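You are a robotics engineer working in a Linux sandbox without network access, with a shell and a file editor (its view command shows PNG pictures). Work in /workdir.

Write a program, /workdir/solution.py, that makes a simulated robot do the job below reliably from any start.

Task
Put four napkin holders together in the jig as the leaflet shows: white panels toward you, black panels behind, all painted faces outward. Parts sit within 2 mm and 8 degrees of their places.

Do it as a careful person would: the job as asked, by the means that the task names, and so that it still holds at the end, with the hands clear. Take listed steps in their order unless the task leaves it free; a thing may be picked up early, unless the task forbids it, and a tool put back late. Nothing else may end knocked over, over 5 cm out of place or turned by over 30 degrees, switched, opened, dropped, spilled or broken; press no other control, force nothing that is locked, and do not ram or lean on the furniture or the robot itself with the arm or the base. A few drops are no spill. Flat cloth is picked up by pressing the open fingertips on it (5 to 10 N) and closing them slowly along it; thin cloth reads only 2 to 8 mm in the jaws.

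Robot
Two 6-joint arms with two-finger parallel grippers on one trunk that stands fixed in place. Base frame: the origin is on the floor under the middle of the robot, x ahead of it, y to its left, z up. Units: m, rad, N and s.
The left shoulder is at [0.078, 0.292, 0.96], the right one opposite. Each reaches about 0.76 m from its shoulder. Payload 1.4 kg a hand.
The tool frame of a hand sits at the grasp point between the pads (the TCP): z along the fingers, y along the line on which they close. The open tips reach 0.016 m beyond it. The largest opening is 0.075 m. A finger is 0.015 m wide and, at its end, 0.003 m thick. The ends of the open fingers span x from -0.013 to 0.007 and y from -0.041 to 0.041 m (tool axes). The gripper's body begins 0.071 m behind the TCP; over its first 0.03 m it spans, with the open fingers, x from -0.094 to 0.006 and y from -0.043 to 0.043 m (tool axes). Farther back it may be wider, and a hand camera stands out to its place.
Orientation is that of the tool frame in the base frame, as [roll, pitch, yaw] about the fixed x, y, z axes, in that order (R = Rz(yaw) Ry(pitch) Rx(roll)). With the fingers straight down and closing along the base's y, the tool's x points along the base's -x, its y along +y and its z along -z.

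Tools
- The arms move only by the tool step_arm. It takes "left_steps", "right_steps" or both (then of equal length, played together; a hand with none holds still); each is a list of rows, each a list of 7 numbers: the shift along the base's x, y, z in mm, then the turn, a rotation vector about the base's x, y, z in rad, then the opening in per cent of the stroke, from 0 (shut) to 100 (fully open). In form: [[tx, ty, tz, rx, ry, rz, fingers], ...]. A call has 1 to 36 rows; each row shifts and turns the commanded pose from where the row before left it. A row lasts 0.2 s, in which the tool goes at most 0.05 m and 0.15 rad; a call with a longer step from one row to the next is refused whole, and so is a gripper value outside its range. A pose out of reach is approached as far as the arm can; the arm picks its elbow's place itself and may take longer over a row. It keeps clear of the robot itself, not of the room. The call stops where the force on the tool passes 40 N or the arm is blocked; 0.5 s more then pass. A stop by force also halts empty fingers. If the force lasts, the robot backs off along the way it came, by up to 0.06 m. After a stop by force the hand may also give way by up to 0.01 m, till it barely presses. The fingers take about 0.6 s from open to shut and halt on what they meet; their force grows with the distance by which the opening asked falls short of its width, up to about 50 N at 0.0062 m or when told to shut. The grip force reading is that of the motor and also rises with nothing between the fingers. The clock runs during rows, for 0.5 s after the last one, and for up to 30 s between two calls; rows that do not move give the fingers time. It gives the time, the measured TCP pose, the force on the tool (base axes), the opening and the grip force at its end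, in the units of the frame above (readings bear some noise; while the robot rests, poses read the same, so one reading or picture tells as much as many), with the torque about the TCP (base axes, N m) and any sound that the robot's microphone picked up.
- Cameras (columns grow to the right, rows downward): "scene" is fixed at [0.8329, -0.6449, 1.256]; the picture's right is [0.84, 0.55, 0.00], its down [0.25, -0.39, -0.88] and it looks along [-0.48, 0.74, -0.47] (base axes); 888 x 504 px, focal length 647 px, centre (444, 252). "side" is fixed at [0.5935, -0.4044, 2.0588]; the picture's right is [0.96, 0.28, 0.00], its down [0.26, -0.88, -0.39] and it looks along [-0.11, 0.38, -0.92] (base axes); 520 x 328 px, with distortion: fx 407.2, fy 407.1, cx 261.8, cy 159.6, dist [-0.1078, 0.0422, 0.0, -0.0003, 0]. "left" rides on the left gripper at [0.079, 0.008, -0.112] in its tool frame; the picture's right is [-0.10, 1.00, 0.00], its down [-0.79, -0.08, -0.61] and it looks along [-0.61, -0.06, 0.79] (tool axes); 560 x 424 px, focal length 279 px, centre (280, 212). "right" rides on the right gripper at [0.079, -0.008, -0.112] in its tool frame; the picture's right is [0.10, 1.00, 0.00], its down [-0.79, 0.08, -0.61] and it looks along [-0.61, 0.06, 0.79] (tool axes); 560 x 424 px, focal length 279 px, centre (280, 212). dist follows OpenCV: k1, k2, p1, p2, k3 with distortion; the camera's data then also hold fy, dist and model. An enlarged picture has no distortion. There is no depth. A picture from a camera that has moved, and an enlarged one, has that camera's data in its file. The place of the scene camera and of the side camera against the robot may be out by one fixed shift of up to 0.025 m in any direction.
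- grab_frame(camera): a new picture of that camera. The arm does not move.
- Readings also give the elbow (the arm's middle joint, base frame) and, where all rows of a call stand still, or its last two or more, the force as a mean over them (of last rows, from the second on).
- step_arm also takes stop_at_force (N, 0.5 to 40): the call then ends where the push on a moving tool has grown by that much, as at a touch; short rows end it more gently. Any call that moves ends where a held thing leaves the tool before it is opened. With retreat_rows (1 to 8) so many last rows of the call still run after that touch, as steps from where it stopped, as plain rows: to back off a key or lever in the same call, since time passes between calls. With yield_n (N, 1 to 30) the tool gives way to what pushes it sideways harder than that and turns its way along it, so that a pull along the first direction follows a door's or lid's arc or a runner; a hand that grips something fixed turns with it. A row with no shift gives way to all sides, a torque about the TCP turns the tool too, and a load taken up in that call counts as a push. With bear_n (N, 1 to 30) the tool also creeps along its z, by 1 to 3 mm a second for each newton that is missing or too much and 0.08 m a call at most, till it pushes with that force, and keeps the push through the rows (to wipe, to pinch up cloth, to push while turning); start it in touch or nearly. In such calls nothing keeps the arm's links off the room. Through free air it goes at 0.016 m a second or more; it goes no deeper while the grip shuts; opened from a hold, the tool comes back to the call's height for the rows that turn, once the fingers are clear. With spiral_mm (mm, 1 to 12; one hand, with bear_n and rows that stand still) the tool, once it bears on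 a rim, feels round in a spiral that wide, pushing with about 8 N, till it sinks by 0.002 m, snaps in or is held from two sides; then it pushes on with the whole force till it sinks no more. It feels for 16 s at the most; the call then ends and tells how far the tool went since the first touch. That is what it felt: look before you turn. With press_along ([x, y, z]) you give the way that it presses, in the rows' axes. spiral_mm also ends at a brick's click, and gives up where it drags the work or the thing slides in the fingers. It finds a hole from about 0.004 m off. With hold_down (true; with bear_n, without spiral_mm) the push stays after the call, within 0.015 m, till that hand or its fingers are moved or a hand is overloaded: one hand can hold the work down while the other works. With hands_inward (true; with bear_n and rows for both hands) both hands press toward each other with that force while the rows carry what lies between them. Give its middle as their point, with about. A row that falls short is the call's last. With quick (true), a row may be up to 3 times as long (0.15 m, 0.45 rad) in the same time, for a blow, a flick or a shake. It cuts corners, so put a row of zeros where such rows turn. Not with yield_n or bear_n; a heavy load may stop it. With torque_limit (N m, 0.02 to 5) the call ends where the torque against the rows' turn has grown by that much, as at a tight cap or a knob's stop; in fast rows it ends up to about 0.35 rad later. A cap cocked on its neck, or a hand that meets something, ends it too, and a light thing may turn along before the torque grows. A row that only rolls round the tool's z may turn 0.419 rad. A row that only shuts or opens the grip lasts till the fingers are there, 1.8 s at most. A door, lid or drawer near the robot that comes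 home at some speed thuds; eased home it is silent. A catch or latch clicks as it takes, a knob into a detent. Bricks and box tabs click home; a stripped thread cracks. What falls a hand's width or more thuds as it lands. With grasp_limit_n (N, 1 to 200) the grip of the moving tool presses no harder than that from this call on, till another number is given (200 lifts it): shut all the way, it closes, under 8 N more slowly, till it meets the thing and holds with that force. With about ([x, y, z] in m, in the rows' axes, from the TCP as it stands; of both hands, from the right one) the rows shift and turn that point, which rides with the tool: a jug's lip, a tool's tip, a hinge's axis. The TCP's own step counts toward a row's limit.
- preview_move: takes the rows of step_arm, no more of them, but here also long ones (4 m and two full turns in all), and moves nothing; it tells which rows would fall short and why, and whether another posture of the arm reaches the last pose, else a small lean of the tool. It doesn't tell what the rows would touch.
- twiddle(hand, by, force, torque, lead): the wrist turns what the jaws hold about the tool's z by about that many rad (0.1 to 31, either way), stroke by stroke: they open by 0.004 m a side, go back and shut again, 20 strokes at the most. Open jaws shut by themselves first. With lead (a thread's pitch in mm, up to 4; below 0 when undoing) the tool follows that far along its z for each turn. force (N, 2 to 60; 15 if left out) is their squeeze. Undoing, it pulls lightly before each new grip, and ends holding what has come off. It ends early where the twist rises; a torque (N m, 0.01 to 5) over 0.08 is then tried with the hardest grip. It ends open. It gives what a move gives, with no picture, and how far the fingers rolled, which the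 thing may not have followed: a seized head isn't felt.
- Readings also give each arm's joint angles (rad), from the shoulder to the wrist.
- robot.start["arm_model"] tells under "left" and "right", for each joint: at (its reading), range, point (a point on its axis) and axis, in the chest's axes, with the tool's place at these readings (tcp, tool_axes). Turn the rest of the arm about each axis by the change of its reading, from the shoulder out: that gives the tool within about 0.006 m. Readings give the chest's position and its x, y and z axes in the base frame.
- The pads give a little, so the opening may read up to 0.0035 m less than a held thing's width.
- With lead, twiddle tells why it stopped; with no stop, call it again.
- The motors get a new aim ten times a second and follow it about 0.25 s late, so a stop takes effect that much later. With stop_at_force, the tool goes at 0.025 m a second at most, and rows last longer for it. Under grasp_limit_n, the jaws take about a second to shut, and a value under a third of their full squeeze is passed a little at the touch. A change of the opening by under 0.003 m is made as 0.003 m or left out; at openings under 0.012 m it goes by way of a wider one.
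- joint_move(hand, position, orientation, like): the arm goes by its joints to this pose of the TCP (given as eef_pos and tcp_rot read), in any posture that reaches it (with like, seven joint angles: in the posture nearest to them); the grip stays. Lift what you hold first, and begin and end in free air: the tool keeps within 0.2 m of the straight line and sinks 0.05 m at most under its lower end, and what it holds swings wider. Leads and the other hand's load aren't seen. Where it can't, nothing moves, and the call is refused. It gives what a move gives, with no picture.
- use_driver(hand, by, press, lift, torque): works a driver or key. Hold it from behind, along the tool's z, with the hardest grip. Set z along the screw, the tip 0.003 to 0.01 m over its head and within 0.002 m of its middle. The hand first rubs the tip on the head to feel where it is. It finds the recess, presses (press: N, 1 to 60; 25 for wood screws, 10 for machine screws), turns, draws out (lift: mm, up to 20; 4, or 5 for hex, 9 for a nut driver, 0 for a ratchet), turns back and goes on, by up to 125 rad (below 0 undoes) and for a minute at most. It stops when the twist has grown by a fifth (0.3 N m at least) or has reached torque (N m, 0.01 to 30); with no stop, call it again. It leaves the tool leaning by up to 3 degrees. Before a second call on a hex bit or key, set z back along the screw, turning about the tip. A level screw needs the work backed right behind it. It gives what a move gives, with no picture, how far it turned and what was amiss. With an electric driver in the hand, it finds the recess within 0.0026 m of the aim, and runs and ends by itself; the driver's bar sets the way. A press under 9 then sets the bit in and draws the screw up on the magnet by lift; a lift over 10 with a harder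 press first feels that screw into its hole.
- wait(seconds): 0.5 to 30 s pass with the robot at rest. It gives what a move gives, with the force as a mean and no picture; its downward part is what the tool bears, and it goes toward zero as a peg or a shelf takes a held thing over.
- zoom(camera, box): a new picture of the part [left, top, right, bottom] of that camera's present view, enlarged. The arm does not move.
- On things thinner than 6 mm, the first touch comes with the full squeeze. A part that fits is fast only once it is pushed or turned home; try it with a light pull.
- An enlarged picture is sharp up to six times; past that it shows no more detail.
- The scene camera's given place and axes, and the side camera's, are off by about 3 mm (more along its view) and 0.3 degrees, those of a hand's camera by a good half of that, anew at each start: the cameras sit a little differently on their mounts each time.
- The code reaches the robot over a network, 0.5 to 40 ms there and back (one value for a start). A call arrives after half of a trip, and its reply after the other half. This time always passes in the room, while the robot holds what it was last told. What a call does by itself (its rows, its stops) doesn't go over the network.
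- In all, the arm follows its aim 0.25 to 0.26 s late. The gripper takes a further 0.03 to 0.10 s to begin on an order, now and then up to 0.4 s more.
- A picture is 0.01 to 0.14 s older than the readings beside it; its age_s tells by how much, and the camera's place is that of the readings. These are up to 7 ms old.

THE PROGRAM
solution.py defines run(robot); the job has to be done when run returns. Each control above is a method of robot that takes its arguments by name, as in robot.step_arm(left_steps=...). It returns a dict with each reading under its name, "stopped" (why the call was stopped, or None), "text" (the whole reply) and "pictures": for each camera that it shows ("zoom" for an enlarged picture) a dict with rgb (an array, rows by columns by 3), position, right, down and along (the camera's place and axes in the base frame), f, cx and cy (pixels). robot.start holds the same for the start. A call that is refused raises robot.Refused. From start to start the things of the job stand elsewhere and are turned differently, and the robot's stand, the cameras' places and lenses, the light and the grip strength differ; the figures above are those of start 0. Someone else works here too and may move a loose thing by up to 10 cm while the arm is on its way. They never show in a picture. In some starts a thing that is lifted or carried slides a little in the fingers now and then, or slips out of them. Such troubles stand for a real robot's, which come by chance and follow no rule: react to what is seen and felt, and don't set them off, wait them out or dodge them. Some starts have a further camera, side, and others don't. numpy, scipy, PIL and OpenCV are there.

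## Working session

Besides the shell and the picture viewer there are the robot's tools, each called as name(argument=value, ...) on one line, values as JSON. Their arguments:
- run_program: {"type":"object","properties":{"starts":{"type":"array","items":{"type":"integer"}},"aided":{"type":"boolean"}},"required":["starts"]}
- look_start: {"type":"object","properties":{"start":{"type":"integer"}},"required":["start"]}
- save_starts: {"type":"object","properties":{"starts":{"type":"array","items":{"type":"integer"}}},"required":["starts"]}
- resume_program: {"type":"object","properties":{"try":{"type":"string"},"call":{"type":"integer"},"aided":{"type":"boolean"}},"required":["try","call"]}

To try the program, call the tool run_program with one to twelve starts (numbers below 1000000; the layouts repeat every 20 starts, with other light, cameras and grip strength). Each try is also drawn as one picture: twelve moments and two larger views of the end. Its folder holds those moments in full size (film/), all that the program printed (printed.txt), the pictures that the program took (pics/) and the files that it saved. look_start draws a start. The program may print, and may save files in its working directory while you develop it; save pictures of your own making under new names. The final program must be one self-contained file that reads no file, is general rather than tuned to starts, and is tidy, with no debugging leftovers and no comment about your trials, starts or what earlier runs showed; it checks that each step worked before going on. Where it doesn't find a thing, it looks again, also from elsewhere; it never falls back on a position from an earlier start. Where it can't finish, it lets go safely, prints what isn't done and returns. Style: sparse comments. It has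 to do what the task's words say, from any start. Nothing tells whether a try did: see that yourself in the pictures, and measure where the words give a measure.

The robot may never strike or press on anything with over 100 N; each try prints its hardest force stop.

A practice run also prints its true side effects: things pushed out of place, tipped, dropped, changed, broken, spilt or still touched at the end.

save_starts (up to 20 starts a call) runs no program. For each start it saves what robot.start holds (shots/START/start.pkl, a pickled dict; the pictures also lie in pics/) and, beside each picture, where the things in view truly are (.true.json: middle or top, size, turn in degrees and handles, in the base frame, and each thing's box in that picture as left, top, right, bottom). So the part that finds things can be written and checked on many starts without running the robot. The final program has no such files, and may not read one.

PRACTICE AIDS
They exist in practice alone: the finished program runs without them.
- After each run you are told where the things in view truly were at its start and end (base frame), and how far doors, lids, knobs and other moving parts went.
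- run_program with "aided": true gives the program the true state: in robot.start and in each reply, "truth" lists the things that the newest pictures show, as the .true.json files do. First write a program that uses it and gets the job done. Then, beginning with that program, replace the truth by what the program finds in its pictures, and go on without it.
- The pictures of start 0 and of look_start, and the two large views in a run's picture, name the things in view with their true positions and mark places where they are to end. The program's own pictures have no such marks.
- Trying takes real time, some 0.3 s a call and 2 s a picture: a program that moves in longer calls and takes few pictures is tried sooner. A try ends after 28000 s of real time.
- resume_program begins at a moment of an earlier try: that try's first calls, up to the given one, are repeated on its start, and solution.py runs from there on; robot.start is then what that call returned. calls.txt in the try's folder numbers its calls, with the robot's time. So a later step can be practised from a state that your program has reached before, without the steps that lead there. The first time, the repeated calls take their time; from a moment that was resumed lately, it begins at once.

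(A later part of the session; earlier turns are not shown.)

```bash
cd /workdir && cat parts/d_arm.py
```

```text
# ---------------------------------------------------------------- the arms

SHOULDER, UPPER, FORE, LINK, FLANGE = 0.02, 0.264, 0.25224, 0.074, shift(0.044, 0, 0.1662)
# The elbow stays bent: stretched out, the arm reads its joints' friction as large forces.
LOWEST = np.array([-2.0, -1.45, 0.43, -1.22, -1.45, -1.99])
HIGHEST = np.array([2.0, 1.98, 2.72, 1.72, 1.45, 1.99])
LEVERS = np.array([0.5, 0.5, 0.4, 0.25, 0.2, 0.12])
STROKE = 0.075
TRANSIT = 12 * MM
PALM_SKIN = np.vstack([skin(solid, 30 * MM) for solid in PALM])
LINK_SKINS = [skin(solid, 60 * MM) for solid in LINKS]
FINGER_SKIN = np.vstack([skin(solid, step * MM) for solid, step in zip(finger_solids(0), (9, 16, 30))])


def forward(q):
    """Frames of upper arm, forearm, wrist and tool, from the arm's root."""
    swing, lift, elbow, pitch, yaw, roll = np.moveaxis(q, -1, 0)
    upper = rot("z", swing) @ shift(SHOULDER) @ rot("y", lift)
    fore = upper @ shift(z=UPPER) @ rot("y", elbow)
    wrist = fore @ shift(z=FORE) @ rot("y", pitch) @ shift(z=LINK)
    return upper, fore, wrist, wrist @ rot("x", yaw) @ rot("z", roll) @ FLANGE


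def inverse(T):
    """Joint angles for tool poses; out of reach the elbow comes out negative."""
    x, y, z = np.moveaxis((T @ inv(FLANGE))[..., :3, 3], -1, 0)
    swing = np.arctan2(y, x)
    M = rot("z", -swing) @ T
    tip = np.arctan2(M[..., 0, 2], M[..., 2, 2]) % (2 * math.pi)
    out, up = np.hypot(x, y) - SHOULDER - LINK * np.sin(tip), z - LINK * np.cos(tip)
    cosine = (out ** 2 + up ** 2 - UPPER ** 2 - FORE ** 2) / (2 * UPPER * FORE)
    elbow = np.arccos(np.clip(cosine, -1, 1)) + np.minimum(1 - cosine, 0)
    lift = np.arctan2(out, up) - np.arctan2(FORE * np.sin(elbow), UPPER + FORE * np.cos(elbow))
    yaw, roll = -np.arcsin(np.clip(M[..., 1, 2], -1, 1)), np.arctan2(M[..., 1, 0], M[..., 1, 1])
    return np.stack([swing, lift, elbow, tip - lift - elbow, yaw, roll], -1)


def leeway(q, stretch=False):
    """How far joint angles are from their nearest limit. For far things the elbow may stretch a little more."""
    return np.minimum(q - LOWEST + [0, 0, 0.14 * stretch, 0, 0, 0], HIGHEST - q).min(-1)


def hand_skin(opening):
    """Points on a hand, and the room that each needs: least at the fingertips."""
    finger = FINGER_SKIN + [0, opening / 2, 0]
    points = np.vstack([finger, finger * [1, -1, 1], PALM_SKIN])
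    return points, np.clip(0.09 * (15 * MM - points[:, 2]), 0, 8 * MM)


def damped(step):
    """A correction with its small parts cut down, since each move scatters by about as much."""
    return step * (1 - 0.45 * np.exp(-(step / np.repeat([2.5 * MM, 0.6 * DEG], 3)) ** 2))


class Rig:
    """Kalman filter for where the station stands and how each arm differs from its readings.

    Each arm has joint offsets, sag under its own weight, play that changes as it moves, and a tool offset.
    """
    PLAY = np.array([0.2, 0.15, 0.2, 0.25, 0.3, 0.3]) * DEG
    BACKLASH = np.array([0.15, 0.03, 0.03, 0.05, 0.3, 0.15]) * DEG

    def __init__(self, station, rough):
        arm = np.r_[[2.2 * DEG] * 6, [0.8 * DEG] * 3, self.PLAY, [1 * MM] * 3, [0.2 * DEG] * 3]
        self.station, self.state = station, np.zeros(48)
        place, turn = (25 * MM, 3 * DEG) if rough else (13 * MM, 0.5 * DEG)
        self.cov = np.diag(np.r_[place, place, 2 * MM, 0.05 * DEG, 0.05 * DEG, turn, arm, arm] ** 2)

    def floor(self, state=None):
        """The robot's base frame, seen from the station."""
        return inv(nudged(self.station, (self.state if state is None else state)[:6]))

    @staticmethod
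    def slant(q, own):
        lift, fore, tip = (np.sin(q[..., 1:k].sum(-1)) for k in (2, 3, 4))
        loads = np.stack([0.6 * lift + 0.4 * fore, fore, tip], -1)
        return own[:6] + own[9:15] + (loads * own[6:9]) @ np.eye(6)[1:4]

    def frames(self, arm, q, state=None):
        own = (self.state if state is None else state)[arm.block]
        root = self.floor(state) @ arm.root
        *links, tool = (root @ T for T in forward(q + self.slant(q, own)))
        return *links, tool @ pose(own[15:18], own[18:])

    def joints(self, arm, tool):
        own = self.state[arm.block]
        q = inverse(inv(self.floor() @ arm.root) @ tool @ inv(pose(own[15:18], own[18:])))
        reading = q - self.slant(q - self.slant(q, own), own)
        reading[..., 2] = np.where(q[..., 2] > 0.1, reading[..., 2], np.minimum(q[..., 2], reading[..., 2]))
        return reading

    def moved(self, arm, change):
        play = np.arange(9, 15) + arm.block.start
        keep = np.ones(len(self.state))
        keep[play] = np.exp(-abs(change) / 0.4 - norm(change) / 2)
        self.state *= keep
        self.cov *= np.outer(keep, keep)
        self.cov[play, play] += (1 - keep[play] ** 2) * self.PLAY ** 2 + np.minimum(abs(change), self.BACKLASH) ** 2

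    def sensitivity(self, arm):
        """How the hand camera's pose depends on the state."""
        def camera(state):
            return self.frames(arm, arm.q, state)[-1] @ arm.mount

        H, plain = np.zeros((6, len(self.state))), camera(0 * self.state)
        for k in np.r_[:6, arm.block]:
            H[:, k] = gap(plain, camera(1e-5 * np.eye(len(self.state))[k])) / 1e-5
        return H

    def loosened(self, arm, angle):
        play, cov = np.arange(9, 15) + arm.block.start, self.cov.copy()
        cov[play, play] += angle ** 2
        return cov

    def absorb(self, arm, cov, H, camera, information):
        gain = cov @ H.T @ inv(np.eye(6) + information @ H @ cov @ H.T) @ information
        before = self.state
        for _ in range(4):
            self.state = before + gain @ (gap(arm.tool @ arm.mount, camera) + H @ (self.state - before))
        cov = cov - gain @ H @ cov
        self.cov = (cov + cov.T) / 2


class Arm:
    def __init__(self, cell, side):
        self.cell, self.robot, self.side = cell, cell.robot, side
        sign = 1 if side == "left" else -1
        self.block = slice(6, 27) if side == "left" else slice(27, 48)
        self.root = cell.chest @ shift(0.06, 0.3 * sign)
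        self.rest = np.array([0.35 * sign, -0.2, 1.5, 1.6, 0, 0])
        self.read(self.robot.start)
        self.lens = View(self.robot.start["pictures"][side])
        self.mount = inv(self.reading) @ self.lens.stated
        self.asked, self.calibrated = STROKE, False
        self.load = self.grasp = self.width = None
        self.barred = []

    def read(self, reply):
        turn = Rotation.from_euler("xyz", reply[self.side + "_tcp_rot"]).as_rotvec()
        self.reading = pose(reply[self.side + "_eef_pos"], turn)
        self.q = inverse(inv(self.root) @ self.reading)
        self.opening = reply[self.side + "_opening"]

    @property
    def tool(self):
        return self.cell.rig.frames(self, self.q)[-1]

    @property
    def cargo(self):
        return None if self.load is None else carry(inv(self.grasp), self.load.skin)

    def joints(self, tool):
        return self.cell.rig.joints(self, tool)

    def bodies(self, q=None):
        *links, tool = self.cell.rig.frames(self, self.q if q is None else q)
        return [Body(finger_solids(round(self.opening, 3)) + PALM, tool)] + [Body([s], T) for s, T in zip(LINKS, links)]

    def room(self, q, bodies, opening=None, cargo=None):
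        """Clearance of the arm at each of these joint angles. Cargo is points that ride with the tool."""
        *links, tool = self.cell.rig.frames(self, q)
        points, margins = hand_skin(self.opening if opening is None else opening)
        if cargo is not None:
            points, margins = np.vstack([points, cargo]), np.r_[margins, np.zeros(len(cargo))]
        limbs = np.hstack([carry(T, points) for T, points in zip(links[1:], LINK_SKINS[1:])])
        room = clearance(np.hstack([carry(tool, points), limbs]), np.r_[margins, [8 * MM] * limbs.shape[1]], bodies)
        for solid, T in zip(LINKS[:2], links):
            local = carry(inv(T) @ tool, points[points[:, 2] > -0.146][::2])
            room = np.minimum(room, 2 * TRANSIT + 4 * (local @ solid.normals.T - solid.offsets).max(2).min(1))
        for posture in self.barred:
            room = np.minimum(room, abs(q - posture) @ LEVERS - 0.04)
        return room

    # -- moving

    def step(self, rows, **options):
        rows = [[*map(float, row[:3] / MM), *map(float, row[3:]), 100 * (self.asked / STROKE)] for row in np.array(rows)]
        for k in range(0, len(rows), 36):
            reply = self.robot.step_arm(**{self.side + "_steps": rows[k:k + 36]}, **options)
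            self.cell.note(reply)
            if reply["stopped"]:
                return reply["stopped"]
        return None

    def grip(self, opening):
        before, self.asked = self.asked, min(opening, STROKE)
        if self.asked != before:
            self.step(np.zeros((3, 6)))

    def follow(self, tools, pace, **options):
        """Shift and turn the commanded pose as from each of these tool poses to the next."""
        readings, rows = self.root @ forward(self.joints(np.array(tools)))[-1], []
        for change in map(gap, readings, readings[1:]):
            count = 1 + int(max(norm(change[:3]) / pace, norm(change[3:]) / min(12 * pace, 0.08)))
            rows += [change / count] * count
        return self.step(rows, **options)

    def move(self, goal, pace=15 * MM, **options):
        return self.follow([self.tool, goal], pace, **options)

    def balk(self, q):
        """The arm does not get on towards these joint angles: back off, and shun that way for now."""
        ahead = (q - self.q) / (abs(q - self.q) @ LEVERS)
        self.barred.append(self.q + 0.04 * ahead)
        self.sweep(self.q - 0.02 * ahead)
        raise Setback(f"the {self.side} arm is held back")

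    def steer(self, goal, look, near, tries=4, **options):
        """Move and look in turns till the tool is near its goal."""
        for _ in range(tries):
            start = self.tool
            aim = nudged(start, damped(gap(start, goal())))
            stopped = self.move(aim, **options)
            if not stopped and amiss(self.tool, aim) > max(12 * MM, 0.6 * amiss(start, aim)):
                self.balk(self.joints(aim))
            if look:
                look()
            if stopped or amiss(self.tool, goal()) < near:
                break

    def sweep(self, q):
        """Go straight in joint space, easing in and out."""
        change = q - self.q
        count = 2 + int(max(abs(change) @ LEVERS / 0.04, abs(change).sum() / 0.1))
        shares = np.linspace(0, 1, count + 1)
        shares -= 0.4 * np.sin(2 * math.pi * shares) / (2 * math.pi)
        readings = self.root @ forward(self.q + shares[:, None] * change)[-1]
        return self.step(list(map(gap, readings, readings[1:])))

    def route(self, goal):
        """Joint angles to pass on a free way to the goal, or None."""
        cargo, bodies = self.cargo, self.cell.obstacles(self)
        ends = self.room(np.array([self.q, goal]), bodies, cargo=cargo)

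        def free(a, b):
            line = np.linspace(a, b, 2 + int(abs(b - a) @ LEVERS / 0.015))
            need = np.full(len(line), TRANSIT)
            for q, room in zip((self.q, goal), ends):
                need = np.minimum(need, room - 1 * MM + 0.1 * abs(line - q) @ LEVERS)
            return np.all(self.room(line, bodies, cargo=cargo) >= need)

        if free(self.q, goal):
            return [goal]
        for scatter in (0.12, 0.3, 0.6):
            mix = np.clip(random.uniform(-0.3, 1.3, (200, 1)), 0, 1)
            vias = self.q + mix * (goal - self.q) + scatter * (random.normal(size=(200, 6)) - [0, 1, 0, 0, 0, 0])
            vias = vias[leeway(vias) > 0]
            nodes = np.vstack([self.q, goal, vias[self.room(vias, bodies, cargo=cargo) > 1.5 * TRANSIT][:50]])
            lengths = norm((nodes[:, None] - nodes) * LEVERS, axis=2) + 0.05
            lengths[0, 1] = lengths[1, 0] = np.inf
            sound = set()
            for _ in range(120):
                before = dijkstra(lengths, indices=1, return_predecessors=True)[1]
                if before[0] < 0:
                    break
                way = [0]
                while way[-1] != 1:
                    way.append(before[way[-1]])
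                for a, b in zip(way, way[1:]):
                    if (a, b) not in sound and not free(nodes[a], nodes[b]):
                        lengths[a, b] = lengths[b, a] = np.inf
                        break
                    sound.add((a, b))
                else:
                    return nodes[way[1:]]
        return None

    def travel(self, goal, way=None):
        way = self.route(goal) if way is None else way
        if way is None:
            raise Setback(f"no free way for the {self.side} arm")
        for q in way:
            stopped = self.sweep(q)
            if stopped:
                raise Setback(f"the {self.side} arm was stopped on its way: {stopped}")
            if amiss(self.tool, self.cell.rig.frames(self, q)[-1]) > 0.045:
                self.balk(q)
        if abs(goal - self.q) @ LEVERS > 8 * MM:
            self.sweep(goal)

    def park(self):
        if abs(self.rest - self.q) @ LEVERS > 0.04:
            way = self.route(self.rest)
            if way is None:
                self.other.travel(self.other.rest)
            self.travel(self.rest, way)

    # -- looking

    def place_view(self, view):
        tool = self.tool
        view.T = tool @ self.mount
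        view.covers = [Body(finger_solids(round(self.opening, 3)) + PALM[:1], tool, rides=True),
                       self.cell.trunk(), *self.other.bodies()]
        return view

    def shoot(self, box=None):
        return self.place_view(self.cell.shoot(self.side, box))

    def frame(self, points, least=100):
        self.lens.T = self.tool @ self.mount
        return self.lens.box(points, least)

    def calibrate(self):
        """Find the fingertips in the hand's own picture, and from them how the camera is mounted."""
        view = self.shoot([170, 120, 390, 280])
        view.covers = []
        tips = Body(fingertip_solids(self.opening), self.tool)
        result = fit_body([view], tips, self.cell.scene(), spread(2.2, 0.05))
        if result.share > 0.7 and result.count > 40:
            self.mount, self.calibrated = inv(tips.T) @ view.T, True
            self.cell.rig.cov = self.cell.rig.loosened(self, 0.5 * DEG)

    def locate(self, box=None):
        """Take a picture and correct the arm's place by the station's edges in it."""
        cell, rig, view = self.cell, self.cell.rig, self.shoot(box)
        H = rig.sensitivity(self)
        for doubt in (0.03 * DEG, 0.7 * DEG, 1.5 * DEG):
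            cov = rig.loosened(self, doubt)
            self.place_view(view).covers += [Body(arm.load.solids, arm.load.T, arm is self) for arm in cell.arms if arm.load]
            result = fit_camera(view, [cell.station], cell.scene(), H @ cov @ H.T + spread(0.3, 0.06))
            unsure = np.trace((H @ cov @ H.T)[:3, :3]) > (12 * MM) ** 2
            view.placed = result.share > 0.55 and result.count > (170 if unsure else 40)
            if view.placed:
                rig.absorb(self, cov, H, view.T, result.information)
                cell.sync()
            if view.placed or result.total < 80:
                break
        return self.place_view(view)

    def viewpoints(self, target, span=(0.18, 0.3), facing=(0, 0, 1), bodies=()):
        """Joint angles from which the camera has a clear sight of the target points, best first."""
        count, middle, facing = 6000, np.mean(target, axis=0), facing / norm(facing)
        away = facing + random.normal(size=(count, 3)) * random.uniform(0.1, 0.8, (count, 1))
        away /= norm(away, axis=1)[:, None]
        distance = span[0] + (span[1] - span[0]) * random.exponential(0.6, count)
        eye = middle + away * distance[:, None]
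        camera = shift(*eye.T) @ rot("z", np.arctan2(away[:, 1], away[:, 0])) @ rot("y", np.arccos(away[:, 2]) - math.pi)
        camera = camera @ rot("z", random.uniform(-math.pi, math.pi, count)) @ rot("x", -0.38)
        q = self.joints(camera @ inv(self.mount))
        cost = (2 * (1 - away @ facing) + 6 * np.maximum(distance - span[1], 0) + distance
                + 0.4 * abs(q - self.q) @ LEVERS + 0.1 * abs(q[:, 4]))
        order = [k for k in np.argsort(cost) if leeway(q[k]) > 0.05]
        obstacles = self.cell.obstacles(self) + list(bodies)
        for batch in np.array_split(order, len(order) // 100 + 1) if order else []:
            for k, room in zip(batch, self.room(q[batch], obstacles, cargo=self.cargo)):
                sight = np.linspace(eye[k], target, 40)[:-2].reshape(1, -1, 3)
                if room > 1.6 * TRANSIT and away[k] @ facing > 0.3 and clearance(sight, 0, obstacles, 1 * MM)[0] > 0:
                    yield q[k]

    def face(self, target, **wishes):
        """Go where the target points are in sight, and look."""
        draws = itertools.chain.from_iterable(self.viewpoints(target, **wishes) for _ in range(6))
        for q in itertools.islice(draws, 5):
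            way = self.route(q)
            if way is not None:
                self.travel(q, way)
                return self.locate()
        raise Setback(f"the {self.side} hand has no view of it")
```

```bash
cd /workdir && cat parts/a_head.py parts/b_shapes.py
```

```text
"""Assemble four napkin holders in their jig.

Everything is planned in the station frame: origin on the table under the jig's middle,
x along the panels, y away from the robot, z up.
"""
import contextlib
import functools
import itertools
import math

import cv2
import numpy as np
from scipy.ndimage import gaussian_filter1d, maximum_filter, maximum_filter1d, minimum_filter, uniform_filter
from scipy.sparse.csgraph import dijkstra
from scipy.spatial import ConvexHull
from scipy.spatial.transform import Rotation

MM = 0.001
DEG = math.pi / 180
inv = np.linalg.inv
norm = np.linalg.norm
random = np.random.default_rng(0)


class Setback(Exception):
    """A step did not work out."""


# ---------------------------------------------------------------- poses

def pose(position=(0, 0, 0), turn=(0, 0, 0)):
    T = np.eye(4)
    T[:3, :3] = Rotation.from_rotvec(turn).as_matrix()
    T[:3, 3] = position
    return T


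def shift(x=0.0, y=0.0, z=0.0):
    T = np.zeros(np.broadcast(x, y, z).shape + (4, 4)) + np.eye(4)
    T[..., 0, 3], T[..., 1, 3], T[..., 2, 3] = x, y, z
    return T


def rot(axis, angle):
    i, j = {"x": (1, 2), "y": (2, 0), "z": (0, 1)}[axis]
    T = np.zeros(np.shape(angle) + (4, 4)) + np.eye(4)
    T[..., i, i] = T[..., j, j] = np.cos(angle)
    T[..., j, i], T[..., i, j] = np.sin(angle), -np.sin(angle)
    return T


def carry(T, points):
    if T.ndim == 2:
        return np.asarray(points) @ T[:3, :3].T + T[:3, 3]
    return np.asarray(points) @ T[:, :3, :3].transpose(0, 2, 1) + T[:, None, :3, 3]


def nudged(T, step):
    """T shifted by step[:3] and turned about its own origin by step[3:], in the outer axes."""
    out = pose(T[:3, 3] + step[:3], step[3:])
    out[:3, :3] = out[:3, :3] @ T[:3, :3]
    return out


def gap(A, B):
    """The step that nudges A into B."""
    return np.r_[B[:3, 3] - A[:3, 3], Rotation.from_matrix(B[:3, :3] @ A[:3, :3].T).as_rotvec()]


def amiss(A, B):
    """One length for how far two poses differ."""
    step = gap(A, B)
    return norm(step[:3]) + 0.04 * norm(step[3:])


def spread(shift_mm, turn_deg, frame=np.eye(4)):
    """Covariance of a nudge, from standard deviations along the frame's axes."""
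    sigma = np.r_[np.ones(3) * shift_mm * MM, np.ones(3) * turn_deg * DEG]
    axes = np.kron(np.eye(2), frame[:3, :3])
    return axes @ np.diag(sigma ** 2) @ axes.T


def grid(*ticks):
    """All combinations of the ticks, one array for each."""
    return np.array(np.meshgrid(*ticks, indexing="ij"), float).reshape(len(ticks), -1)

# ---------------------------------------------------------------- shapes

# Colours as they look on a face that is turned up; upright faces are shaded.
GREEN, GREY, CHAR = (92, 142, 102), (112, 112, 117), (30, 27, 24)
WOOD, HOLLOW, RIM = (226, 186, 108), (192, 152, 86), (46, 36, 28)
WHITE, SLOT, PAPER, METAL = (235, 230, 215), (45, 40, 32), (255, 255, 250), (62, 62, 62)
PAINT = {"base": WHITE, "white": (238, 238, 230), "black": (72, 72, 72)}
SHADE = np.float32([0.735, 0.7, 0.63])


class Solid:
    """A convex solid: corners, face planes with their colours, and edges (corner, corner, face, face)."""

    def __init__(self, corners, normals, colours, edges=()):
        self.corners, self.normals, self.offsets = corners, normals, (normals @ corners.T).max(1)
        self.colours, self.edges = np.float32(colours), np.array(edges, int)
        self.low, self.high = corners.min(0), corners.max(0)
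        self.marking = (self.high - self.low).min() < 0.1 * MM


class Body:
    def __init__(self, solids, T=None, rides=False):
        self.solids, self.T, self.rides = solids, np.eye(4) if T is None else T, rides
        self.corners = np.vstack([solid.corners for solid in solids])


def prism(ring, low, high, top, side, bottom=None, frame=np.eye(4), top_ring=None):
    """A solid over an anticlockwise outline, in millimetres."""
    n = len(ring)
    lower, upper = np.c_[ring, np.full(n, low)], np.c_[top_ring or ring, np.full(n, high)]
    run = np.roll(lower, -1, axis=0) - lower
    outward = np.cross(run, upper - lower)
    outward = outward / norm(outward, axis=1)[:, None]
    normals = np.vstack([outward, [0, 0, -1], [0, 0, 1]]) @ frame[:3, :3].T
    edges = []
    for i in np.flatnonzero(norm(run, axis=1) > 2.8):
        j = (i + 1) % n
        edges.append((n + i, n + j, i, n + 1))
        if high - low > 0.5 and not top_ring:
            edges.append((i, j, i, n))
        if high - low > 0.5 and outward[i] @ outward[i - 1] < 0.5:
            edges.append((i, n + i, i, (i - 1) % n))
    return Solid(carry(frame, np.vstack([lower, upper]) * MM), normals, [side] * n + [bottom or side, top], edges)


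def oblong(x0, x1, y0, y1, radii=(0, 0, 0, 0)):
    ring = []
    for k, (x, y) in enumerate([(x1, y1), (x0, y1), (x0, y0), (x1, y0)]):
        r, diagonal = radii[k], (k + 0.5) * math.pi / 2
        cx, cy = x - r * np.sign(math.cos(diagonal)), y - r * np.sign(math.sin(diagonal))
        turns = (k + np.linspace(0, 1, 6 if r else 1)) * math.pi / 2
        ring += [(cx + r * math.cos(a), cy + r * math.sin(a)) for a in turns]
    return ring


def mirrors(ring):
    """An outline and its mirror images in both axes."""
    return [[(sx * x, sy * y) for x, y in ring][::sx * sy] for sx in (1, -1) for sy in (1, -1)]


def hull(*boxes):
    """The convex hull of boxes, each given by its x, y and z values in millimetres."""
    corners = np.vstack([grid(*box).T for box in boxes]) * MM
    shell = ConvexHull(corners)
    normals = np.unique(shell.equations[:, :3].round(6), axis=0)
    return Solid(corners[shell.vertices], normals, [METAL] * len(normals))


def moved(solid, T):
    return Solid(carry(T, solid.corners), solid.normals @ T[:3, :3].T, solid.colours, solid.edges)


def skin(solid, spacing):
    """Points along the edges and face diagonals of a solid."""
    faces = ConvexHull(solid.corners).simplices
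    pairs = {tuple(sorted(pair)) for face in faces for pair in itertools.combinations(face, 2)}
    lines = [np.linspace(*solid.corners[[a, b]], 2 + int(norm(solid.corners[a] - solid.corners[b]) / spacing))[1:-1]
             for a, b in sorted(pairs)]
    return np.vstack([solid.corners] + lines)


def station_solids():
    solids = [prism(oblong(-135, 135, -95, 95, [7] * 4), 0, 12.2, HOLLOW, CHAR)]
    rims = [oblong(-13.5, 13.5, -95, 95), oblong(-47, 47, -20.5, 20.5), *mirrors(oblong(-47, 47, 71.5, 95))[:2],
            *mirrors(oblong(81, 135, 71.5, 95, (7, 0, 0, 0))), *mirrors(oblong(81, 135, -20.5, 20.5))[::2],
            *mirrors(oblong(114.5, 135, -71.5, 71.5))[::2]]
    solids += [prism(ring, 12.2, 16, WOOD, CHAR) for ring in rims]
    solids += [prism(ring, 0, 18.9, GREY, CHAR) for ring in mirrors(oblong(167.5, 292.5, -90, 90, [5] * 4))[::2]]
    solids += [prism(ring, 18.9, 18.92, SLOT, SLOT) for y in (24, 72)
               for ring in mirrors(oblong(179, 281, y - 1.6, y + 1.6))]
    solids += [prism(ring, 0, 3, GREY, CHAR) for ring in mirrors(oblong(330, 420, -85, 85, [3] * 4))[::2]]
    solids += [prism(ring, 3, 14.9, GREY, CHAR) for x in (332, 412) for ring in mirrors(oblong(x, x + 6, -83, 83))[::2]]
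    return solids


def base_solids():
    """Origin in the middle of the painted top."""
    slots = [prism(ring, z, z + 0.02, SLOT, SLOT, frame=frame) for z, frame in ((0, np.eye(4)), (5.1, rot("x", math.pi)))
             for ring in mirrors(oblong(18.85, 37.15, 18.5, 21.5))]
    return [prism(oblong(-50, 50, -25.1, 25.1), -5.1, 0, WHITE, CHAR, WOOD)] + slots


def panel_solids(colour):
    """Origin in the middle of the lower edge, painted face towards -y."""
    upright = rot("x", 90 * DEG)
    tabs = [prism(oblong(x - 9, x + 9, -5.1, 0), -1.45, 1.45, WOOD, WOOD, WOOD, upright) for x in (-28, 28)]
    return [prism(oblong(-50, 50, 0, 68.9, (8, 8, 0, 0)), -1.45, 1.45, PAINT[colour], RIM, WOOD, upright)] + tabs


def leaflet_solids(half_width=210):
    """Origin in the middle of the front foot."""
    sideways = rot("z", 90 * DEG) @ rot("x", 90 * DEG)
    wedge = prism([(0, 0), (193, 0), (134, 265)], -half_width, half_width, GREEN, PAPER, GREEN, sideways)
    wedge.edges = wedge.edges[np.any(wedge.edges[:, 2:] == 2, axis=1)]
    return [wedge]


def fingertip_solids(opening):
    half = opening / MM / 2 + 0.2
    roots, ends = oblong(-23, 6, half + 0.2, half + 6.3), oblong(-5.3, 5.6, half, half + 3.1)
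    return [prism(root, -4, 16, METAL, METAL, top_ring=end) for root, end in zip(mirrors(roots)[:2], mirrors(ends))]


@functools.cache
def finger_solids(opening):
    solids = []
    for side in (1, -1):
        tip, neck, waist, heel, plate = ((xs, side * (opening / MM / 2 + np.array([0, thick])), zs) for xs, thick, zs in [
            ((-6.5, 5.6), 3.2, 16), ((-27, 6.5), 8, -6), ((-47, 7), 24, -24), ((-60, 7), 34, -36),
            ((-93, 7), 34, (-42, -60))])
        solids += [hull(tip, neck), hull(neck, waist), hull(waist, heel, plate)]
    return solids


SHAPES = {"base": base_solids(), "white": panel_solids("white"), "black": panel_solids("black")}
SKINS = {kind: np.vstack([skin(solid, 25 * MM) for solid in solids if not solid.marking]) for kind, solids in SHAPES.items()}
# The middles of the painted and the raw face, z outward.
FACES = {"base": [np.eye(4), shift(z=-0.0055) @ rot("x", math.pi)],
         "white": [shift(0, side * 0.00145, 0.0345) @ rot("x", -side * 90 * DEG) for side in (-1, 1)]}
FACES["black"] = FACES["white"]
PALM = [hull(((-95, 7), (-44, 44), (-60, -101))), hull(((-80, -8), (-36, 36), (-101, -166))),
        hull(((76, 106), (-22, 22), (-112, -144))), hull(((-8, 80), (-16, 16), (-118, -140)))]
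LINKS = [hull(((-35, 35), (-48, 48), (-40, 298))),
         hull(((-35, 35), (-40, 40), (-35, 35)), (-85, (-30, 30), (-10, 40)), ((-32, 32), (-36, 36), (220, 284))),
         hull(((-32, 32), (-40, 40), (-106, -42)), ((-90, 34), (-34, 34), (-32, 32)))]
TRUNK = [hull(((-100, 153), (-390, 390), (-125, -41))), hull(((-35, 35), (-35, 35), (-41, 900))),
         hull(((-90, 90), (-90, 90), (-900, -125))), *(hull(((-5, 125), (y - 65, y + 65), (-41, 45))) for y in (-300, 300))]


def clearance(points, margins, bodies, enough=20 * MM):
    """For each row of points, the least room to the table and the bodies beyond the points' margins."""
    flat, need = points.reshape(-1, 3), np.broadcast_to(margins, points.shape[:2]).ravel()
    room = np.minimum(flat[:, 2] - need, enough)
    x, y, z = np.ascontiguousarray(flat.T)
    reach = np.max(margins) + enough
    for body in bodies:
        corners = carry(body.T, body.corners)
        low, high = corners.min(0) - reach, corners.max(0) + reach
        near = np.flatnonzero((z < high[2]) & (x > low[0]) & (x < high[0]) & (y > low[1]) & (y < high[1]) & (z > low[2]))
        local = carry(inv(body.T), flat[near])
        for solid in body.solids:
            if len(near) and not solid.marking:
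                beyond = np.maximum(np.maximum(solid.low - local, local - solid.high), 0)
                outside = np.sqrt(np.einsum("nk,nk->n", beyond, beyond))
                close = np.flatnonzero(outside < reach)
                distance = (local[close] @ solid.normals.T - solid.offsets).max(1)
                distance = np.where(outside[close] > 0, np.maximum(distance, outside[close]), distance)
                room[near[close]] = np.minimum(room[near[close]], distance - need[near[close]])
    return room.reshape(points.shape[:2]).min(1)
```

```bash
cd /workdir && cat parts/e_cell.py
```

```text
# ---------------------------------------------------------------- finding things

TABLE_HEIGHT, TABLE_EDGE, TABLE_END = 0.74, -0.195, 0.52
FIELD = np.stack(np.meshgrid(np.arange(-0.57, 0.57, 0.003), np.arange(-0.23, 0.3, 0.003), 0.012), -1)[:, :, 0]
RACKS = [(kind, shift(x, y, 0.0115)) for kind, x in (("white", -0.23), ("black", 0.23))
         for y in (-0.072, -0.024, 0.024, 0.072)]


class Part(Body):
    def __init__(self, kind, T, racked=False):
        super().__init__(SHAPES[kind], T)
        self.kind, self.skin = kind, SKINS[kind]
        self.racked, self.seat = racked, None
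        self.half = np.array([50, 25, 2.75] if kind == "base" else [50, 34.5, 1.45]) * MM

    @property
    def top(self):
        """The frame of the face that looks up."""
        return max((self.T @ face for face in FACES[self.kind]), key=lambda T: T[2, 2])

    @property
    def underside(self):
        """Points all over the lower face, in the frame of the top."""
        return grid(np.linspace(-1, 1, 25), np.linspace(-1, 1, 13), -1).T * (self.half * [1, 1, 2] - [1.5 * MM, 1.5 * MM, 0])

    @property
    def on_table(self):
        return self.top[2, 3] < 2 * self.half[2] + 2 * MM

    def level(self):
        """The nearest pose in which the faces are level."""
        top = self.top
        return shift(*top[:3, 3]) @ rot("z", math.atan2(top[1, 0], top[0, 0])) @ inv(top) @ self.T


def matches(layers, points, reach, count):
    """Level poses, best first, at which score maps are high on some areas of a pattern and low on others.

    A layer is a map and a function that gives these two areas from the pattern's |x| and |y|.
    """
    pitch = points[0, 1, 0] - points[0, 0, 0]
    x, y = np.meshgrid(*[np.arange(-int(reach / pitch), int(reach / pitch) + 1) * pitch] * 2)
    angles = np.arange(0, math.pi, 5 * DEG)
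    merits = np.zeros((len(angles), *points.shape[:2]))
    for merit, c, s in zip(merits, np.cos(angles), np.sin(angles)):
        for score, areas in layers:
            high, low = areas(abs(c * x + s * y), abs(c * y - s * x))
            kernel = 0.65 * high / high.sum() - 0.35 * low / low.sum()
            merit += cv2.filter2D(np.float32(score), -1, kernel, borderType=cv2.BORDER_CONSTANT)
    for _ in range(count):
        k, row, column = np.unravel_index(merits.argmax(), merits.shape)
        yield shift(*points[row, column]) @ rot("z", angles[k]), merits[k, row, column]
        merits[:, norm(points - points[row, column], axis=2) < 0.04] = -1


def framed(half_length, half_width, band):
    def areas(x, y):
        beyond = np.maximum(x - half_length, y - half_width)
        return beyond < 0, (beyond >= 0) & (beyond < band)
    return areas


def bare_table(x, y):
    covered = (y < 0.092) & ((x < 0.135) | (abs(x - 0.23) < 0.063) | (abs(x - 0.375) < 0.045))
    return (x < 0.47) & (y < 0.15) & ~covered, covered


def tone(rgb):
    """Colour features in which shade counts for less than hue."""
    r, g, b = np.moveaxis(np.log(np.asarray(rgb) + 10.0), -1, 0)
    return np.stack([r - g, b - g, 0.5 * g], -1)


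def likeness(seen, expected, colour):
    """From -1 where a pixel looks as expected to 1 where it has this colour."""
    seen, expected, colour = tone(seen), tone(expected), tone(colour)
    contrast = ((colour - expected) ** 2).sum(-1)
    score = (((seen - expected) ** 2).sum(-1) - ((seen - colour) ** 2).sum(-1)) / (contrast + 1e-6)
    return np.clip(1.5 * score, -1, 1) * (contrast > 0.04)


def balanced(view):
    """The picture, scaled so that the table has its usual green."""
    pixels = view.rgb[::4, ::4].reshape(-1, 3)
    green = pixels[(pixels[:, 1] > 1.2 * pixels[:, 0]) & (pixels[:, 1] > 1.12 * pixels[:, 2]) & (pixels[:, 1] > 40)]
    return GREEN / np.percentile(green, 60, axis=0) if len(green) > 100 else np.ones(3)


def streaks(image):
    """For each of twelve bearings, how plainly a straight edge runs through each pixel."""
    x, y = np.meshgrid(*[np.arange(-12, 13)] * 2)
    shade, strength = np.log(image + 15), []
    for bearing in np.arange(12) * 15 * DEG:
        c, s = math.cos(bearing), math.sin(bearing)
        kernel = (c * y - s * x) * np.exp(-((c * y - s * x) / 1.6) ** 2 - ((c * x + s * y) / 9) ** 2)
        strength.append(norm(cv2.filter2D(shade, -1, kernel / kernel[kernel > 0].sum()), axis=2))
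    strength = np.array(strength)
    return np.clip(strength / 0.2 - 0.8, 0, 1) * (strength > 0.8 * strength.max(0))


class Traces:
    """The edges in a picture that the known things do not account for."""
    MOOT = 0.25

    def __init__(self, view, scene):
        pixels = np.stack(np.meshgrid(*(np.arange(n, dtype=float) for n in view.size)), -1)
        self.view = view
        self.depth, colour, owner = view.cast(pixels, scene + view.covers)
        beyond = view.T[1, 3] + self.depth * view.rays(pixels)[..., 1] < TABLE_EDGE - 0.02
        foreign = maximum_filter((owner == 1) | (owner >= len(scene)) | beyond, 9)
        moot = maximum_filter(streaks(colour) > 0.3, (1, 7, 7)) | foreign
        fresh = np.float32(streaks(view.rgb) * ~moot)
        self.maps = {width: np.maximum(uniform_filter(maximum_filter(fresh, (1, width, width)), (1, width // 2, width // 2)),
                                       self.MOOT * moot) for width in (19, 11, 5)}

    def match(self, corners, width):
        """How well the picture bears out each of these outlines; zero where it tells nothing."""
        share = (np.arange(6)[:, None] + 0.5) / 6
        pixels, depth = self.view.project(corners)
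        points = np.float32(np.concatenate([pixels, depth[..., None]], -1))
        sides = np.roll(points, -1, axis=1) - points
        bearing = np.rint(np.arctan2(sides[..., 1], sides[..., 0]) / (15 * DEG)).astype(int)[..., None] % 12
        (a, b), (c, d) = np.moveaxis(sides[:, :2, :2], 0, -1)
        broad = np.minimum(abs(a * d - b * c) / (a * a + b * b + c * c + d * d + 1) / 0.15, 1)
        points = points[:, :, None] + share * sides[:, :, None]
        column, row = np.moveaxis(np.clip(points[..., :2], 0, self.view.size - 1).astype(int), -1, 0)
        shown = self.view.holds(points[..., :2]) & (points[..., 2] < self.depth[row, column] + 4 * MM)
        return broad * np.mean(shown * (self.maps[width][bearing, row, column] - self.MOOT), axis=(1, 2))


def outlines(traces, half, spots):
    """Poses, best first, of a rectangle with these half sides that lies or leans near the spots and fits the traces."""
    corners = np.array([(1, 1, 0), (-1, 1, 0), (-1, -1, 0), (1, -1, 0)]) * half

    def merit(poses, width):
        points = carry(poses, corners)
        return sum(trace.match(points, width) for trace in traces) + 30 * np.minimum(points[..., 2].min(1) + 2 * MM, 0)

    poses = []
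    for batch in np.array_split(spots, len(spots) // 20000):
        heading, spin = random.uniform(-math.pi, math.pi, (2, len(batch)))
        tries = rot("z", heading) @ rot("x", random.uniform(0, 1.25, len(batch)) ** 2)
        tries = tries @ rot("z", np.where(random.uniform(size=len(batch)) < 0.5, 0, spin))
        tries[:, :3, 3] = batch - carry(tries, corners)[..., 2].min(1, keepdims=True) * [0, 0, 1]
        poses.append(tries[np.argsort(-merit(tries, 19))[:60]])
    poses = np.vstack(poses)
    for width, count in ((19, 400), (11, 150), (5, 60)):
        for _ in range(6):
            steps = random.normal(size=(len(poses), 24, 6)) * random.uniform(size=(len(poses), 24, 1)) * width
            steps[:, 0] = 0
            tries = np.repeat(poses, 24, axis=0)
            tries[:, :3, 3] += steps[..., :3].reshape(-1, 3) * 0.4 * MM
            tries[:, :3, :3] = Rotation.from_rotvec(steps[..., 3:].reshape(-1, 3) * 0.6 * DEG).as_matrix() @ tries[:, :3, :3]
            merits = merit(tries, width).reshape(-1, 24)
            poses = tries[np.arange(len(poses)) * 24 + merits.argmax(1)]
        poses = poses[np.argsort(-merits.max(1))[:count]]
    poses = poses[merit(poses, 5) > 0.35]
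    while len(poses):
        yield poses[0]
        same = (norm((poses - poses[0])[:, :3, 3], axis=1) < 0.01) & (abs(poses[:, :3, 2] @ poses[0, :3, 2]) > 0.97)
        poses = poses[~same]


def looks_right(part, views, scene):
    """Whether the pictures show paint and raw board on those faces of a part that should have them."""
    votes = [np.zeros(0, bool)]
    for view, (face, raw) in itertools.product(views, zip(FACES[part.kind], (False, True))):
        points = carry(part.T @ face, grid(np.linspace(-0.85, 0.85, 12), np.linspace(-0.8, 0.8, 8), 0).T * part.half)
        points = points[view.shows(points, scene + [part])]
        sight = (view.T - part.T @ face)[:3, 3]
        if len(points) > 20 and (part.T @ face)[:3, 2] @ sight > 0.25 * norm(sight):
            r, _, b = (view.sample(view.project(points)[0][None])[0] * balanced(view)).T
            votes.append(np.full(len(points), (np.mean(r + 8 > 1.55 * (b + 8)) > 0.7) == raw))
    votes = np.concatenate(votes)
    return len(votes) > 0 and votes.mean() > 0.7


class Cell:
    """The robot, and all that is known of what stands before it."""

    def __init__(self, robot):
        self.robot, self.rig = robot, None
        self.chest = shift(*robot.start["chest position"])
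        self.unseen = np.where(abs(FIELD[..., 0]) < 0.48, 1, 0.2)
        self.hints = np.zeros_like(self.unseen)
        self.station = Body(station_solids())
        self.leaflet = Body(leaflet_solids(330), shift(y=0.11))
        self.arms = left, right = Arm(self, "left"), Arm(self, "right")
        left.other, right.other = right, left
        self.parts = [Part(kind, T, racked=True) for kind, T in RACKS]

    def note(self, reply):
        for arm in self.arms:
            before = arm.q
            arm.read(reply)
            if self.rig:
                self.rig.moved(arm, arm.q - before)
        self.sync()
        for arm in self.arms:
            if arm.load and arm.opening < max(1 * MM, arm.width - 8 * MM):
                part, arm.load = arm.load, None
                self.lose(part)

    def forget(self, part):
        """Count a part as missing, most likely near where it last was."""
        self.parts.remove(part)
        self.unseen = 0.1 + np.exp(-(norm(FIELD[..., :2] - part.T[:2, 3], axis=2) / 0.1) ** 2) * 5

    def lose(self, part):
        self.forget(part)
        raise Setback(f"a {part.kind} part is no longer where it was")

    def wait(self, seconds):
        self.note(self.robot.wait(seconds=seconds))

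    def sync(self):
        for arm in self.arms:
            if arm.load:
                arm.load.T = arm.tool @ inv(arm.grasp)

    def shoot(self, camera, box=None):
        if box is None:
            return View(self.robot.grab_frame(camera=camera)["pictures"][camera])
        return View(self.robot.zoom(camera=camera, box=[float(x) for x in box])["pictures"]["zoom"])

    def scene(self, *without):
        held = [arm.load for arm in self.arms]
        return [self.station, self.leaflet] + [part for part in self.parts if part not in held + list(without)]

    def trunk(self):
        return Body(TRUNK, self.rig.floor() @ self.chest)

    def obstacles(self, arm, *without):
        load = [arm.other.load] if arm.other.load and arm.other.load not in without else []
        return self.scene(*without) + [self.trunk()] + arm.other.bodies() + load

    def spot_station(self, view, doubt):
        """The station's pose in the robot's base frame, if this picture shows it."""
        points = np.stack(np.meshgrid(np.arange(0.1, 1.0, 0.005), np.arange(-0.8, 0.8, 0.005), TABLE_HEIGHT + 0.014), -1)
        points, view.T = points[:, :, 0], view.stated
        pixels, depth = view.project(points)
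        r, g, b = np.moveaxis(view.sample(pixels) * balanced(view), -1, 0)
        wood = (r > 1.05 * g) & (g > 0.7 * r) & (b < 0.65 * r) & (r > 90)
        shown = view.holds(pixels) & (depth > 0)
        layers = [(np.where(wood, 1, -1) * shown, framed(0.135, 0.095, 0.03)),
                  (np.where((g > 1.15 * r) & (g > 1.1 * b), 1.5, -1.5) * shown, bare_table)]
        for T, _ in matches(layers, points, 0.5, 4):
            T = T @ shift(z=-0.014) @ rot("z", 0 if T[:2, 1] @ T[:2, 3] > 0 else math.pi)
            view.T = inv(T) @ view.stated
            whole = Body(self.station.solids + [moved(solid, part.T) for part in self.parts for solid in part.solids])
            for prior in (doubt, spread(3, 1)):
                result = fit_body([view], whole, [], prior)
            found = T @ whole.T
            if result.share > 0.45 and result.count > 120:
                return shift(*found[:2, 3], TABLE_HEIGHT) @ rot("z", math.atan2(found[1, 0], found[0, 0]))
        return None

    def find_station(self):
        station = self.spot_station(View(self.robot.start["pictures"]["scene"]), spread(12, (0.4, 0.4, 2)))
        rough = station is None
        for swing in (0, -0.5, 0.5):
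            for arm in self.arms:
                if station is None:
                    arm.sweep(arm.rest * [0, 1, 1, 1, 1, 1] + [swing, 0.2, -0.2, -0.3, 0, 0])
                    station = self.spot_station(self.shoot(arm.side), spread(10, 3))
        if station is None:
            raise Setback("the jig is not to be seen")
        self.rig = Rig(station, rough)

    def scene_view(self):
        view = self.shoot("scene")
        view.T = self.rig.floor() @ view.stated
        view.covers = [body for arm in self.arms for body in arm.bodies()] + [self.trunk()]
        view.placed = fit_camera(view, [self.station], self.scene(), spread(14, 0.4)).share > 0.45
        return view

    def find_leaflet(self, views):
        x, y, yaw = grid(np.arange(-0.16, 0.17, 0.01), np.arange(0.09, 0.33, 0.008), np.arange(-24, 25, 3) * DEG)
        tries = shift(x, y) @ rot("z", yaw)
        along, up = grid(np.linspace(-0.2, 0.2, 9), [0.03, 0.1, 0.2, 0.35, 0.6])
        face = np.c_[along, up * 0.134, up * 0.265]
        beside = np.vstack([face[abs(along) > 0.19] * [1.1, 1, 1], face[up < 0.05] * [1, 0, 0] - [0, 0.01, 0]])
        merit = 0
        for view in views:
            pixels = np.stack(np.meshgrid(*(np.arange(0, n, 4.0) for n in view.size)), -1)
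            score = likeness(view.sample(pixels) * balanced(view), GREEN, WHITE) * (view.cast(pixels, view.covers)[2] < 0)
            for points, sign in ((face, 1), (beside, -1)):
                pixels, depth = view.project(carry(tries, points))
                column, row = np.moveaxis(np.clip(pixels, 0, view.size - 4).astype(int) // 4, -1, 0)
                merit += sign * (score[row, column] * view.holds(pixels) * (depth > 0)).mean(1)
        scene, most = [body for body in self.scene() if body is not self.leaflet], 30
        for T in (tries[np.argmax(merit)], self.leaflet.T):
            leaflet = Body(leaflet_solids(), T)
            result = fit_body(views, leaflet, scene, spread((12, 6, 0.5), (0.2, 0.2, 2)))
            if result.share > 0.4 and result.count > most:
                self.leaflet, most = leaflet, result.count

    def loose(self, kind=None):
        return [part for part in self.scene()[2:] if not part.seat and kind in (None, part.kind)]

    def refit(self, part, views, priors, others=()):
        """Correct a part's pose from pictures: True if it is there, False if it is gone, None if it is hidden.

        Wider priors are tried only where the first fit is poor, and other poses to start from where all fail.
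        """
        before, held, best = part.T, [arm.load for arm in self.arms if arm.load], None
        scene = self.scene() + held
        # An empty pocket has the outline of a lying base.
        least, count = 0.6 if part.kind == "base" and part not in held else 0.45, 20
        for prior in priors:
            part.T = before
            result = fit_body(views, part, scene, prior)
            if result.share > least and result.count > count:
                best, least, count = part.T, result.share + 0.1, result.count
                if result.share > 0.65:
                    break
        for part.T in others if best is None else ():
            other = fit_body(views, part, scene, priors[-1])
            if other.share > 0.6 and other.count > count:
                best, count = part.T, other.count
                if other.share > 0.85:
                    break
        part.T = before if best is None else best
        return True if best is not None else False if result.total > 30 and result.share < 0.33 else None

    def ground(self, part, view):
        """One picture tells distance poorly: slide a lying part along the line of sight till it rests on something."""
        if part.top[2, 2] > math.cos(1.5 * DEG):
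            part.T = part.level()
        sight = (part.top - view.T)[:3, 3]
        if part.top[2, 2] < 0.8 or sight[2] > -0.2 * norm(sight):
            return
        slides = np.arange(5, -5, -0.25)[:, None] * MM * sight / sight[2]
        touching = clearance(carry(part.top, part.underside) + slides[:, None], 0, self.scene(part)) < 0.1 * MM
        if touching.any() and not touching[0]:
            before, part.T = part.T, shift(*slides[touching.argmax()]) @ part.T
            if not self.refit(part, [view], [spread((2, 2, 0.1), (0.1, 0.1, 2))]):
                part.T = before

    def missing(self):
        return [kind for kind in SHAPES if sum(part.kind == kind for part in self.parts) < 4]

    def try_lying(self, view, kind, face, T):
        """The part of this kind that lies with this face up about where the picture shows T, if there is one."""
        ray = np.r_[(T - view.T)[:3, 3] / (T - view.T)[2, 3], 0, 0, 0]
        best, most = None, 55
        for turn in [0] if kind == "base" else [0, math.pi]:
            for height in np.arange(0.003, 0.04, 0.001):
                part = Part(kind, nudged(T, ray * (height - T[2, 3])) @ rot("z", turn) @ inv(face))
                if clearance(carry(part.T, part.skin)[None], 0, self.scene()[:1] + self.loose("base"))[0] > -0.5 * MM:
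                    break
            fit_body([view], part, self.scene(), spread((4, 4, 1), (8, 8, 4), T) + np.outer(ray, ray) * (6 * MM) ** 2)
            result = fit_body([view], part, self.scene(), spread(2, 4))
            known = clearance((part.T @ face)[None, None, :3, 3], 0, self.parts)[0] < 2 * MM
            if result.share > (0.7 if kind == "base" else 0.6) and result.count > most and not known:
                best, most = part, result.count
        return best

    def signs(self, view):
        """Where a picture shows the table, and how much it looks there like each face of each missing kind."""
        pixels, depth = view.project(FIELD)
        met, expected, owner = view.cast(pixels, self.scene() + view.covers)
        visible = view.holds(pixels) & (depth > 0) & (met > depth - 0.03) & (owner < len(self.scene())) & (owner != 1)
        seen = view.sample(pixels) * balanced(view)
        return visible, [(kind, face, likeness(seen, expected, colour) * visible)
                         for kind in self.missing() for face, colour in zip(FACES[kind], (PAINT[kind], WOOD))]

    def tally(self, view):
        """Note how much of the table this picture covers, and where it hints at a missing part."""
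        visible, signs = self.signs(view)
        covered = minimum_filter(visible & (FIELD[..., 1] > TABLE_EDGE), 5)
        self.unseen *= np.where(covered, 0.25, 1)
        self.hints *= ~covered
        for *_, score in signs:
            self.hints = np.maximum(self.hints, covered * minimum_filter(score, 5))

    def discover(self, view):
        """Update the loose parts from this picture."""
        for part in self.loose():
            if not part.racked and self.refit(part, [view], [spread(2, 2), spread(5, 5)]) is False:
                self.parts.remove(part)
        for kind, face, score in self.signs(view)[1]:
            for T, merit in matches([(score, framed(0.05, 0.025 if kind == "base" else 0.035, 0.012))], FIELD, 0.081, 5):
                if merit < 0.33 or kind not in self.missing():
                    break
                self.parts += filter(None, [self.try_lying(view, kind, face, T)])
        for part in self.loose():
            if not part.racked and view.shows(part.top[None, :3, 3], self.scene())[0]:
                self.ground(part, view)
        self.tally(view)

    def rummage(self, views, around, haunts):
        """Seek the missing parts by their outlines, however they lie or lean, and in the haunts that they may slide into."""
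        scene = self.scene()
        traces = [Traces(view, scene) for view in views]
        spots = around * [1, 1, 0] + random.uniform((-1, -1, 0), 1, (200000, 3)) ** [1, 1, 3] * [0.13, 0.13, 0.09]
        for kind in self.missing():
            part, best, most = Part(kind, np.eye(4)), None, 50
            middle = FACES[kind][0] @ shift(z=-part.half[2])
            flips, turns = grid((0, math.pi), [0] if kind == "base" else (0, math.pi))
            ways = rot("x", flips) @ rot("z", turns) @ inv(middle)
            tries = [T @ way for T in itertools.islice(outlines(traces, part.half, spots), 5) for way in ways]

            def plausible():
                known = clearance((part.T @ middle)[None, None, :3, 3], 0, self.parts)[0] < 2 * MM
                return not known and looks_right(part, views, scene)

            for part.T in tries + [T for owner, T in haunts if owner == kind]:
                if plausible():
                    for prior in (spread(3, 4), spread(1, 1.5)):
                        result = fit_body(views, part, scene, prior)
                    free = clearance(carry(part.T, part.skin)[None], 0, scene[1:])[0]
                    log("   CAND", six(part.T), "%.2f %d %.1f" % (result.share, result.count, free / MM))
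                    if free > -5 * MM and result.share > 0.62 and result.count * result.share > most and plausible():
                        best, most = part.T, result.count * result.share
            if best is not None:
                self.parts.append(Part(kind, best))

    def nearest_arms(self, point):
        return sorted(self.arms, key=lambda arm: norm((self.rig.floor() @ arm.root)[:2, 3] - point[:2]) + bool(arm.load))

    def search(self, haunts):
        """Look over the table for the missing parts, first where they are most likely."""
        views, overview = [], self.scene_view()
        if overview.placed:
            self.tally(overview)
        for count in range(14):
            worth = self.unseen * (1 + 200 * self.hints) * (FIELD[..., 1] < 0.2) * (FIELD[..., 1] > TABLE_EDGE)
            worth = cv2.GaussianBlur(worth, (0, 0), 20, borderType=cv2.BORDER_CONSTANT)
            spot = FIELD[np.unravel_index(worth.argmax(), worth.shape)]
            self.unseen *= np.where(norm(FIELD - spot, axis=2) < 0.08, 0.5, 1)
            # From above, a panel that stands shows only its edge.
            slanted = count % 2 and "base" not in self.missing()
            facing = np.array([0, -slanted, 1.0]) + random.normal(size=3) * [0.3, 0.2, 0]
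            for arm in self.nearest_arms(spot):
                with contextlib.suppress(Setback):
                    arm.other.park()
                    view = arm.face([spot * [1, 1, 0] + [0, 0, 0.04]], span=(0.23, 0.3), facing=facing)
                    self.discover(view)
                    views += [view] if view.placed else []
                    break
            if self.missing() and len(views) > 1:
                self.rummage(views[-3:], spot, haunts)
            if not self.missing():
                return
        raise Setback(f"a {self.missing()[0]} part is not to be found")

    def survey(self):
        """Find the jig and the leaflet, and teach each hand's camera where it is."""
        self.find_station()
        views = [view for view in [self.scene_view()] if view.placed]
        if views:
            self.find_leaflet(views)
        for arm in self.nearest_arms(np.zeros(3))[::-1]:
            for attempt in range(4):
                arm.other.park()
                view = arm.face([[0, 0, 0.04]], span=(0.3, 0.36))
                if view.placed and not arm.calibrated:
                    self.discover(view)
                    arm.calibrate()
                    view = arm.locate()
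                if view.placed and (arm.calibrated or attempt > 1):
                    break
            else:
                raise Setback(f"the {arm.side} hand's camera does not make out the jig")
            views.append(view)
            self.find_leaflet(views)
            self.discover(view)
```

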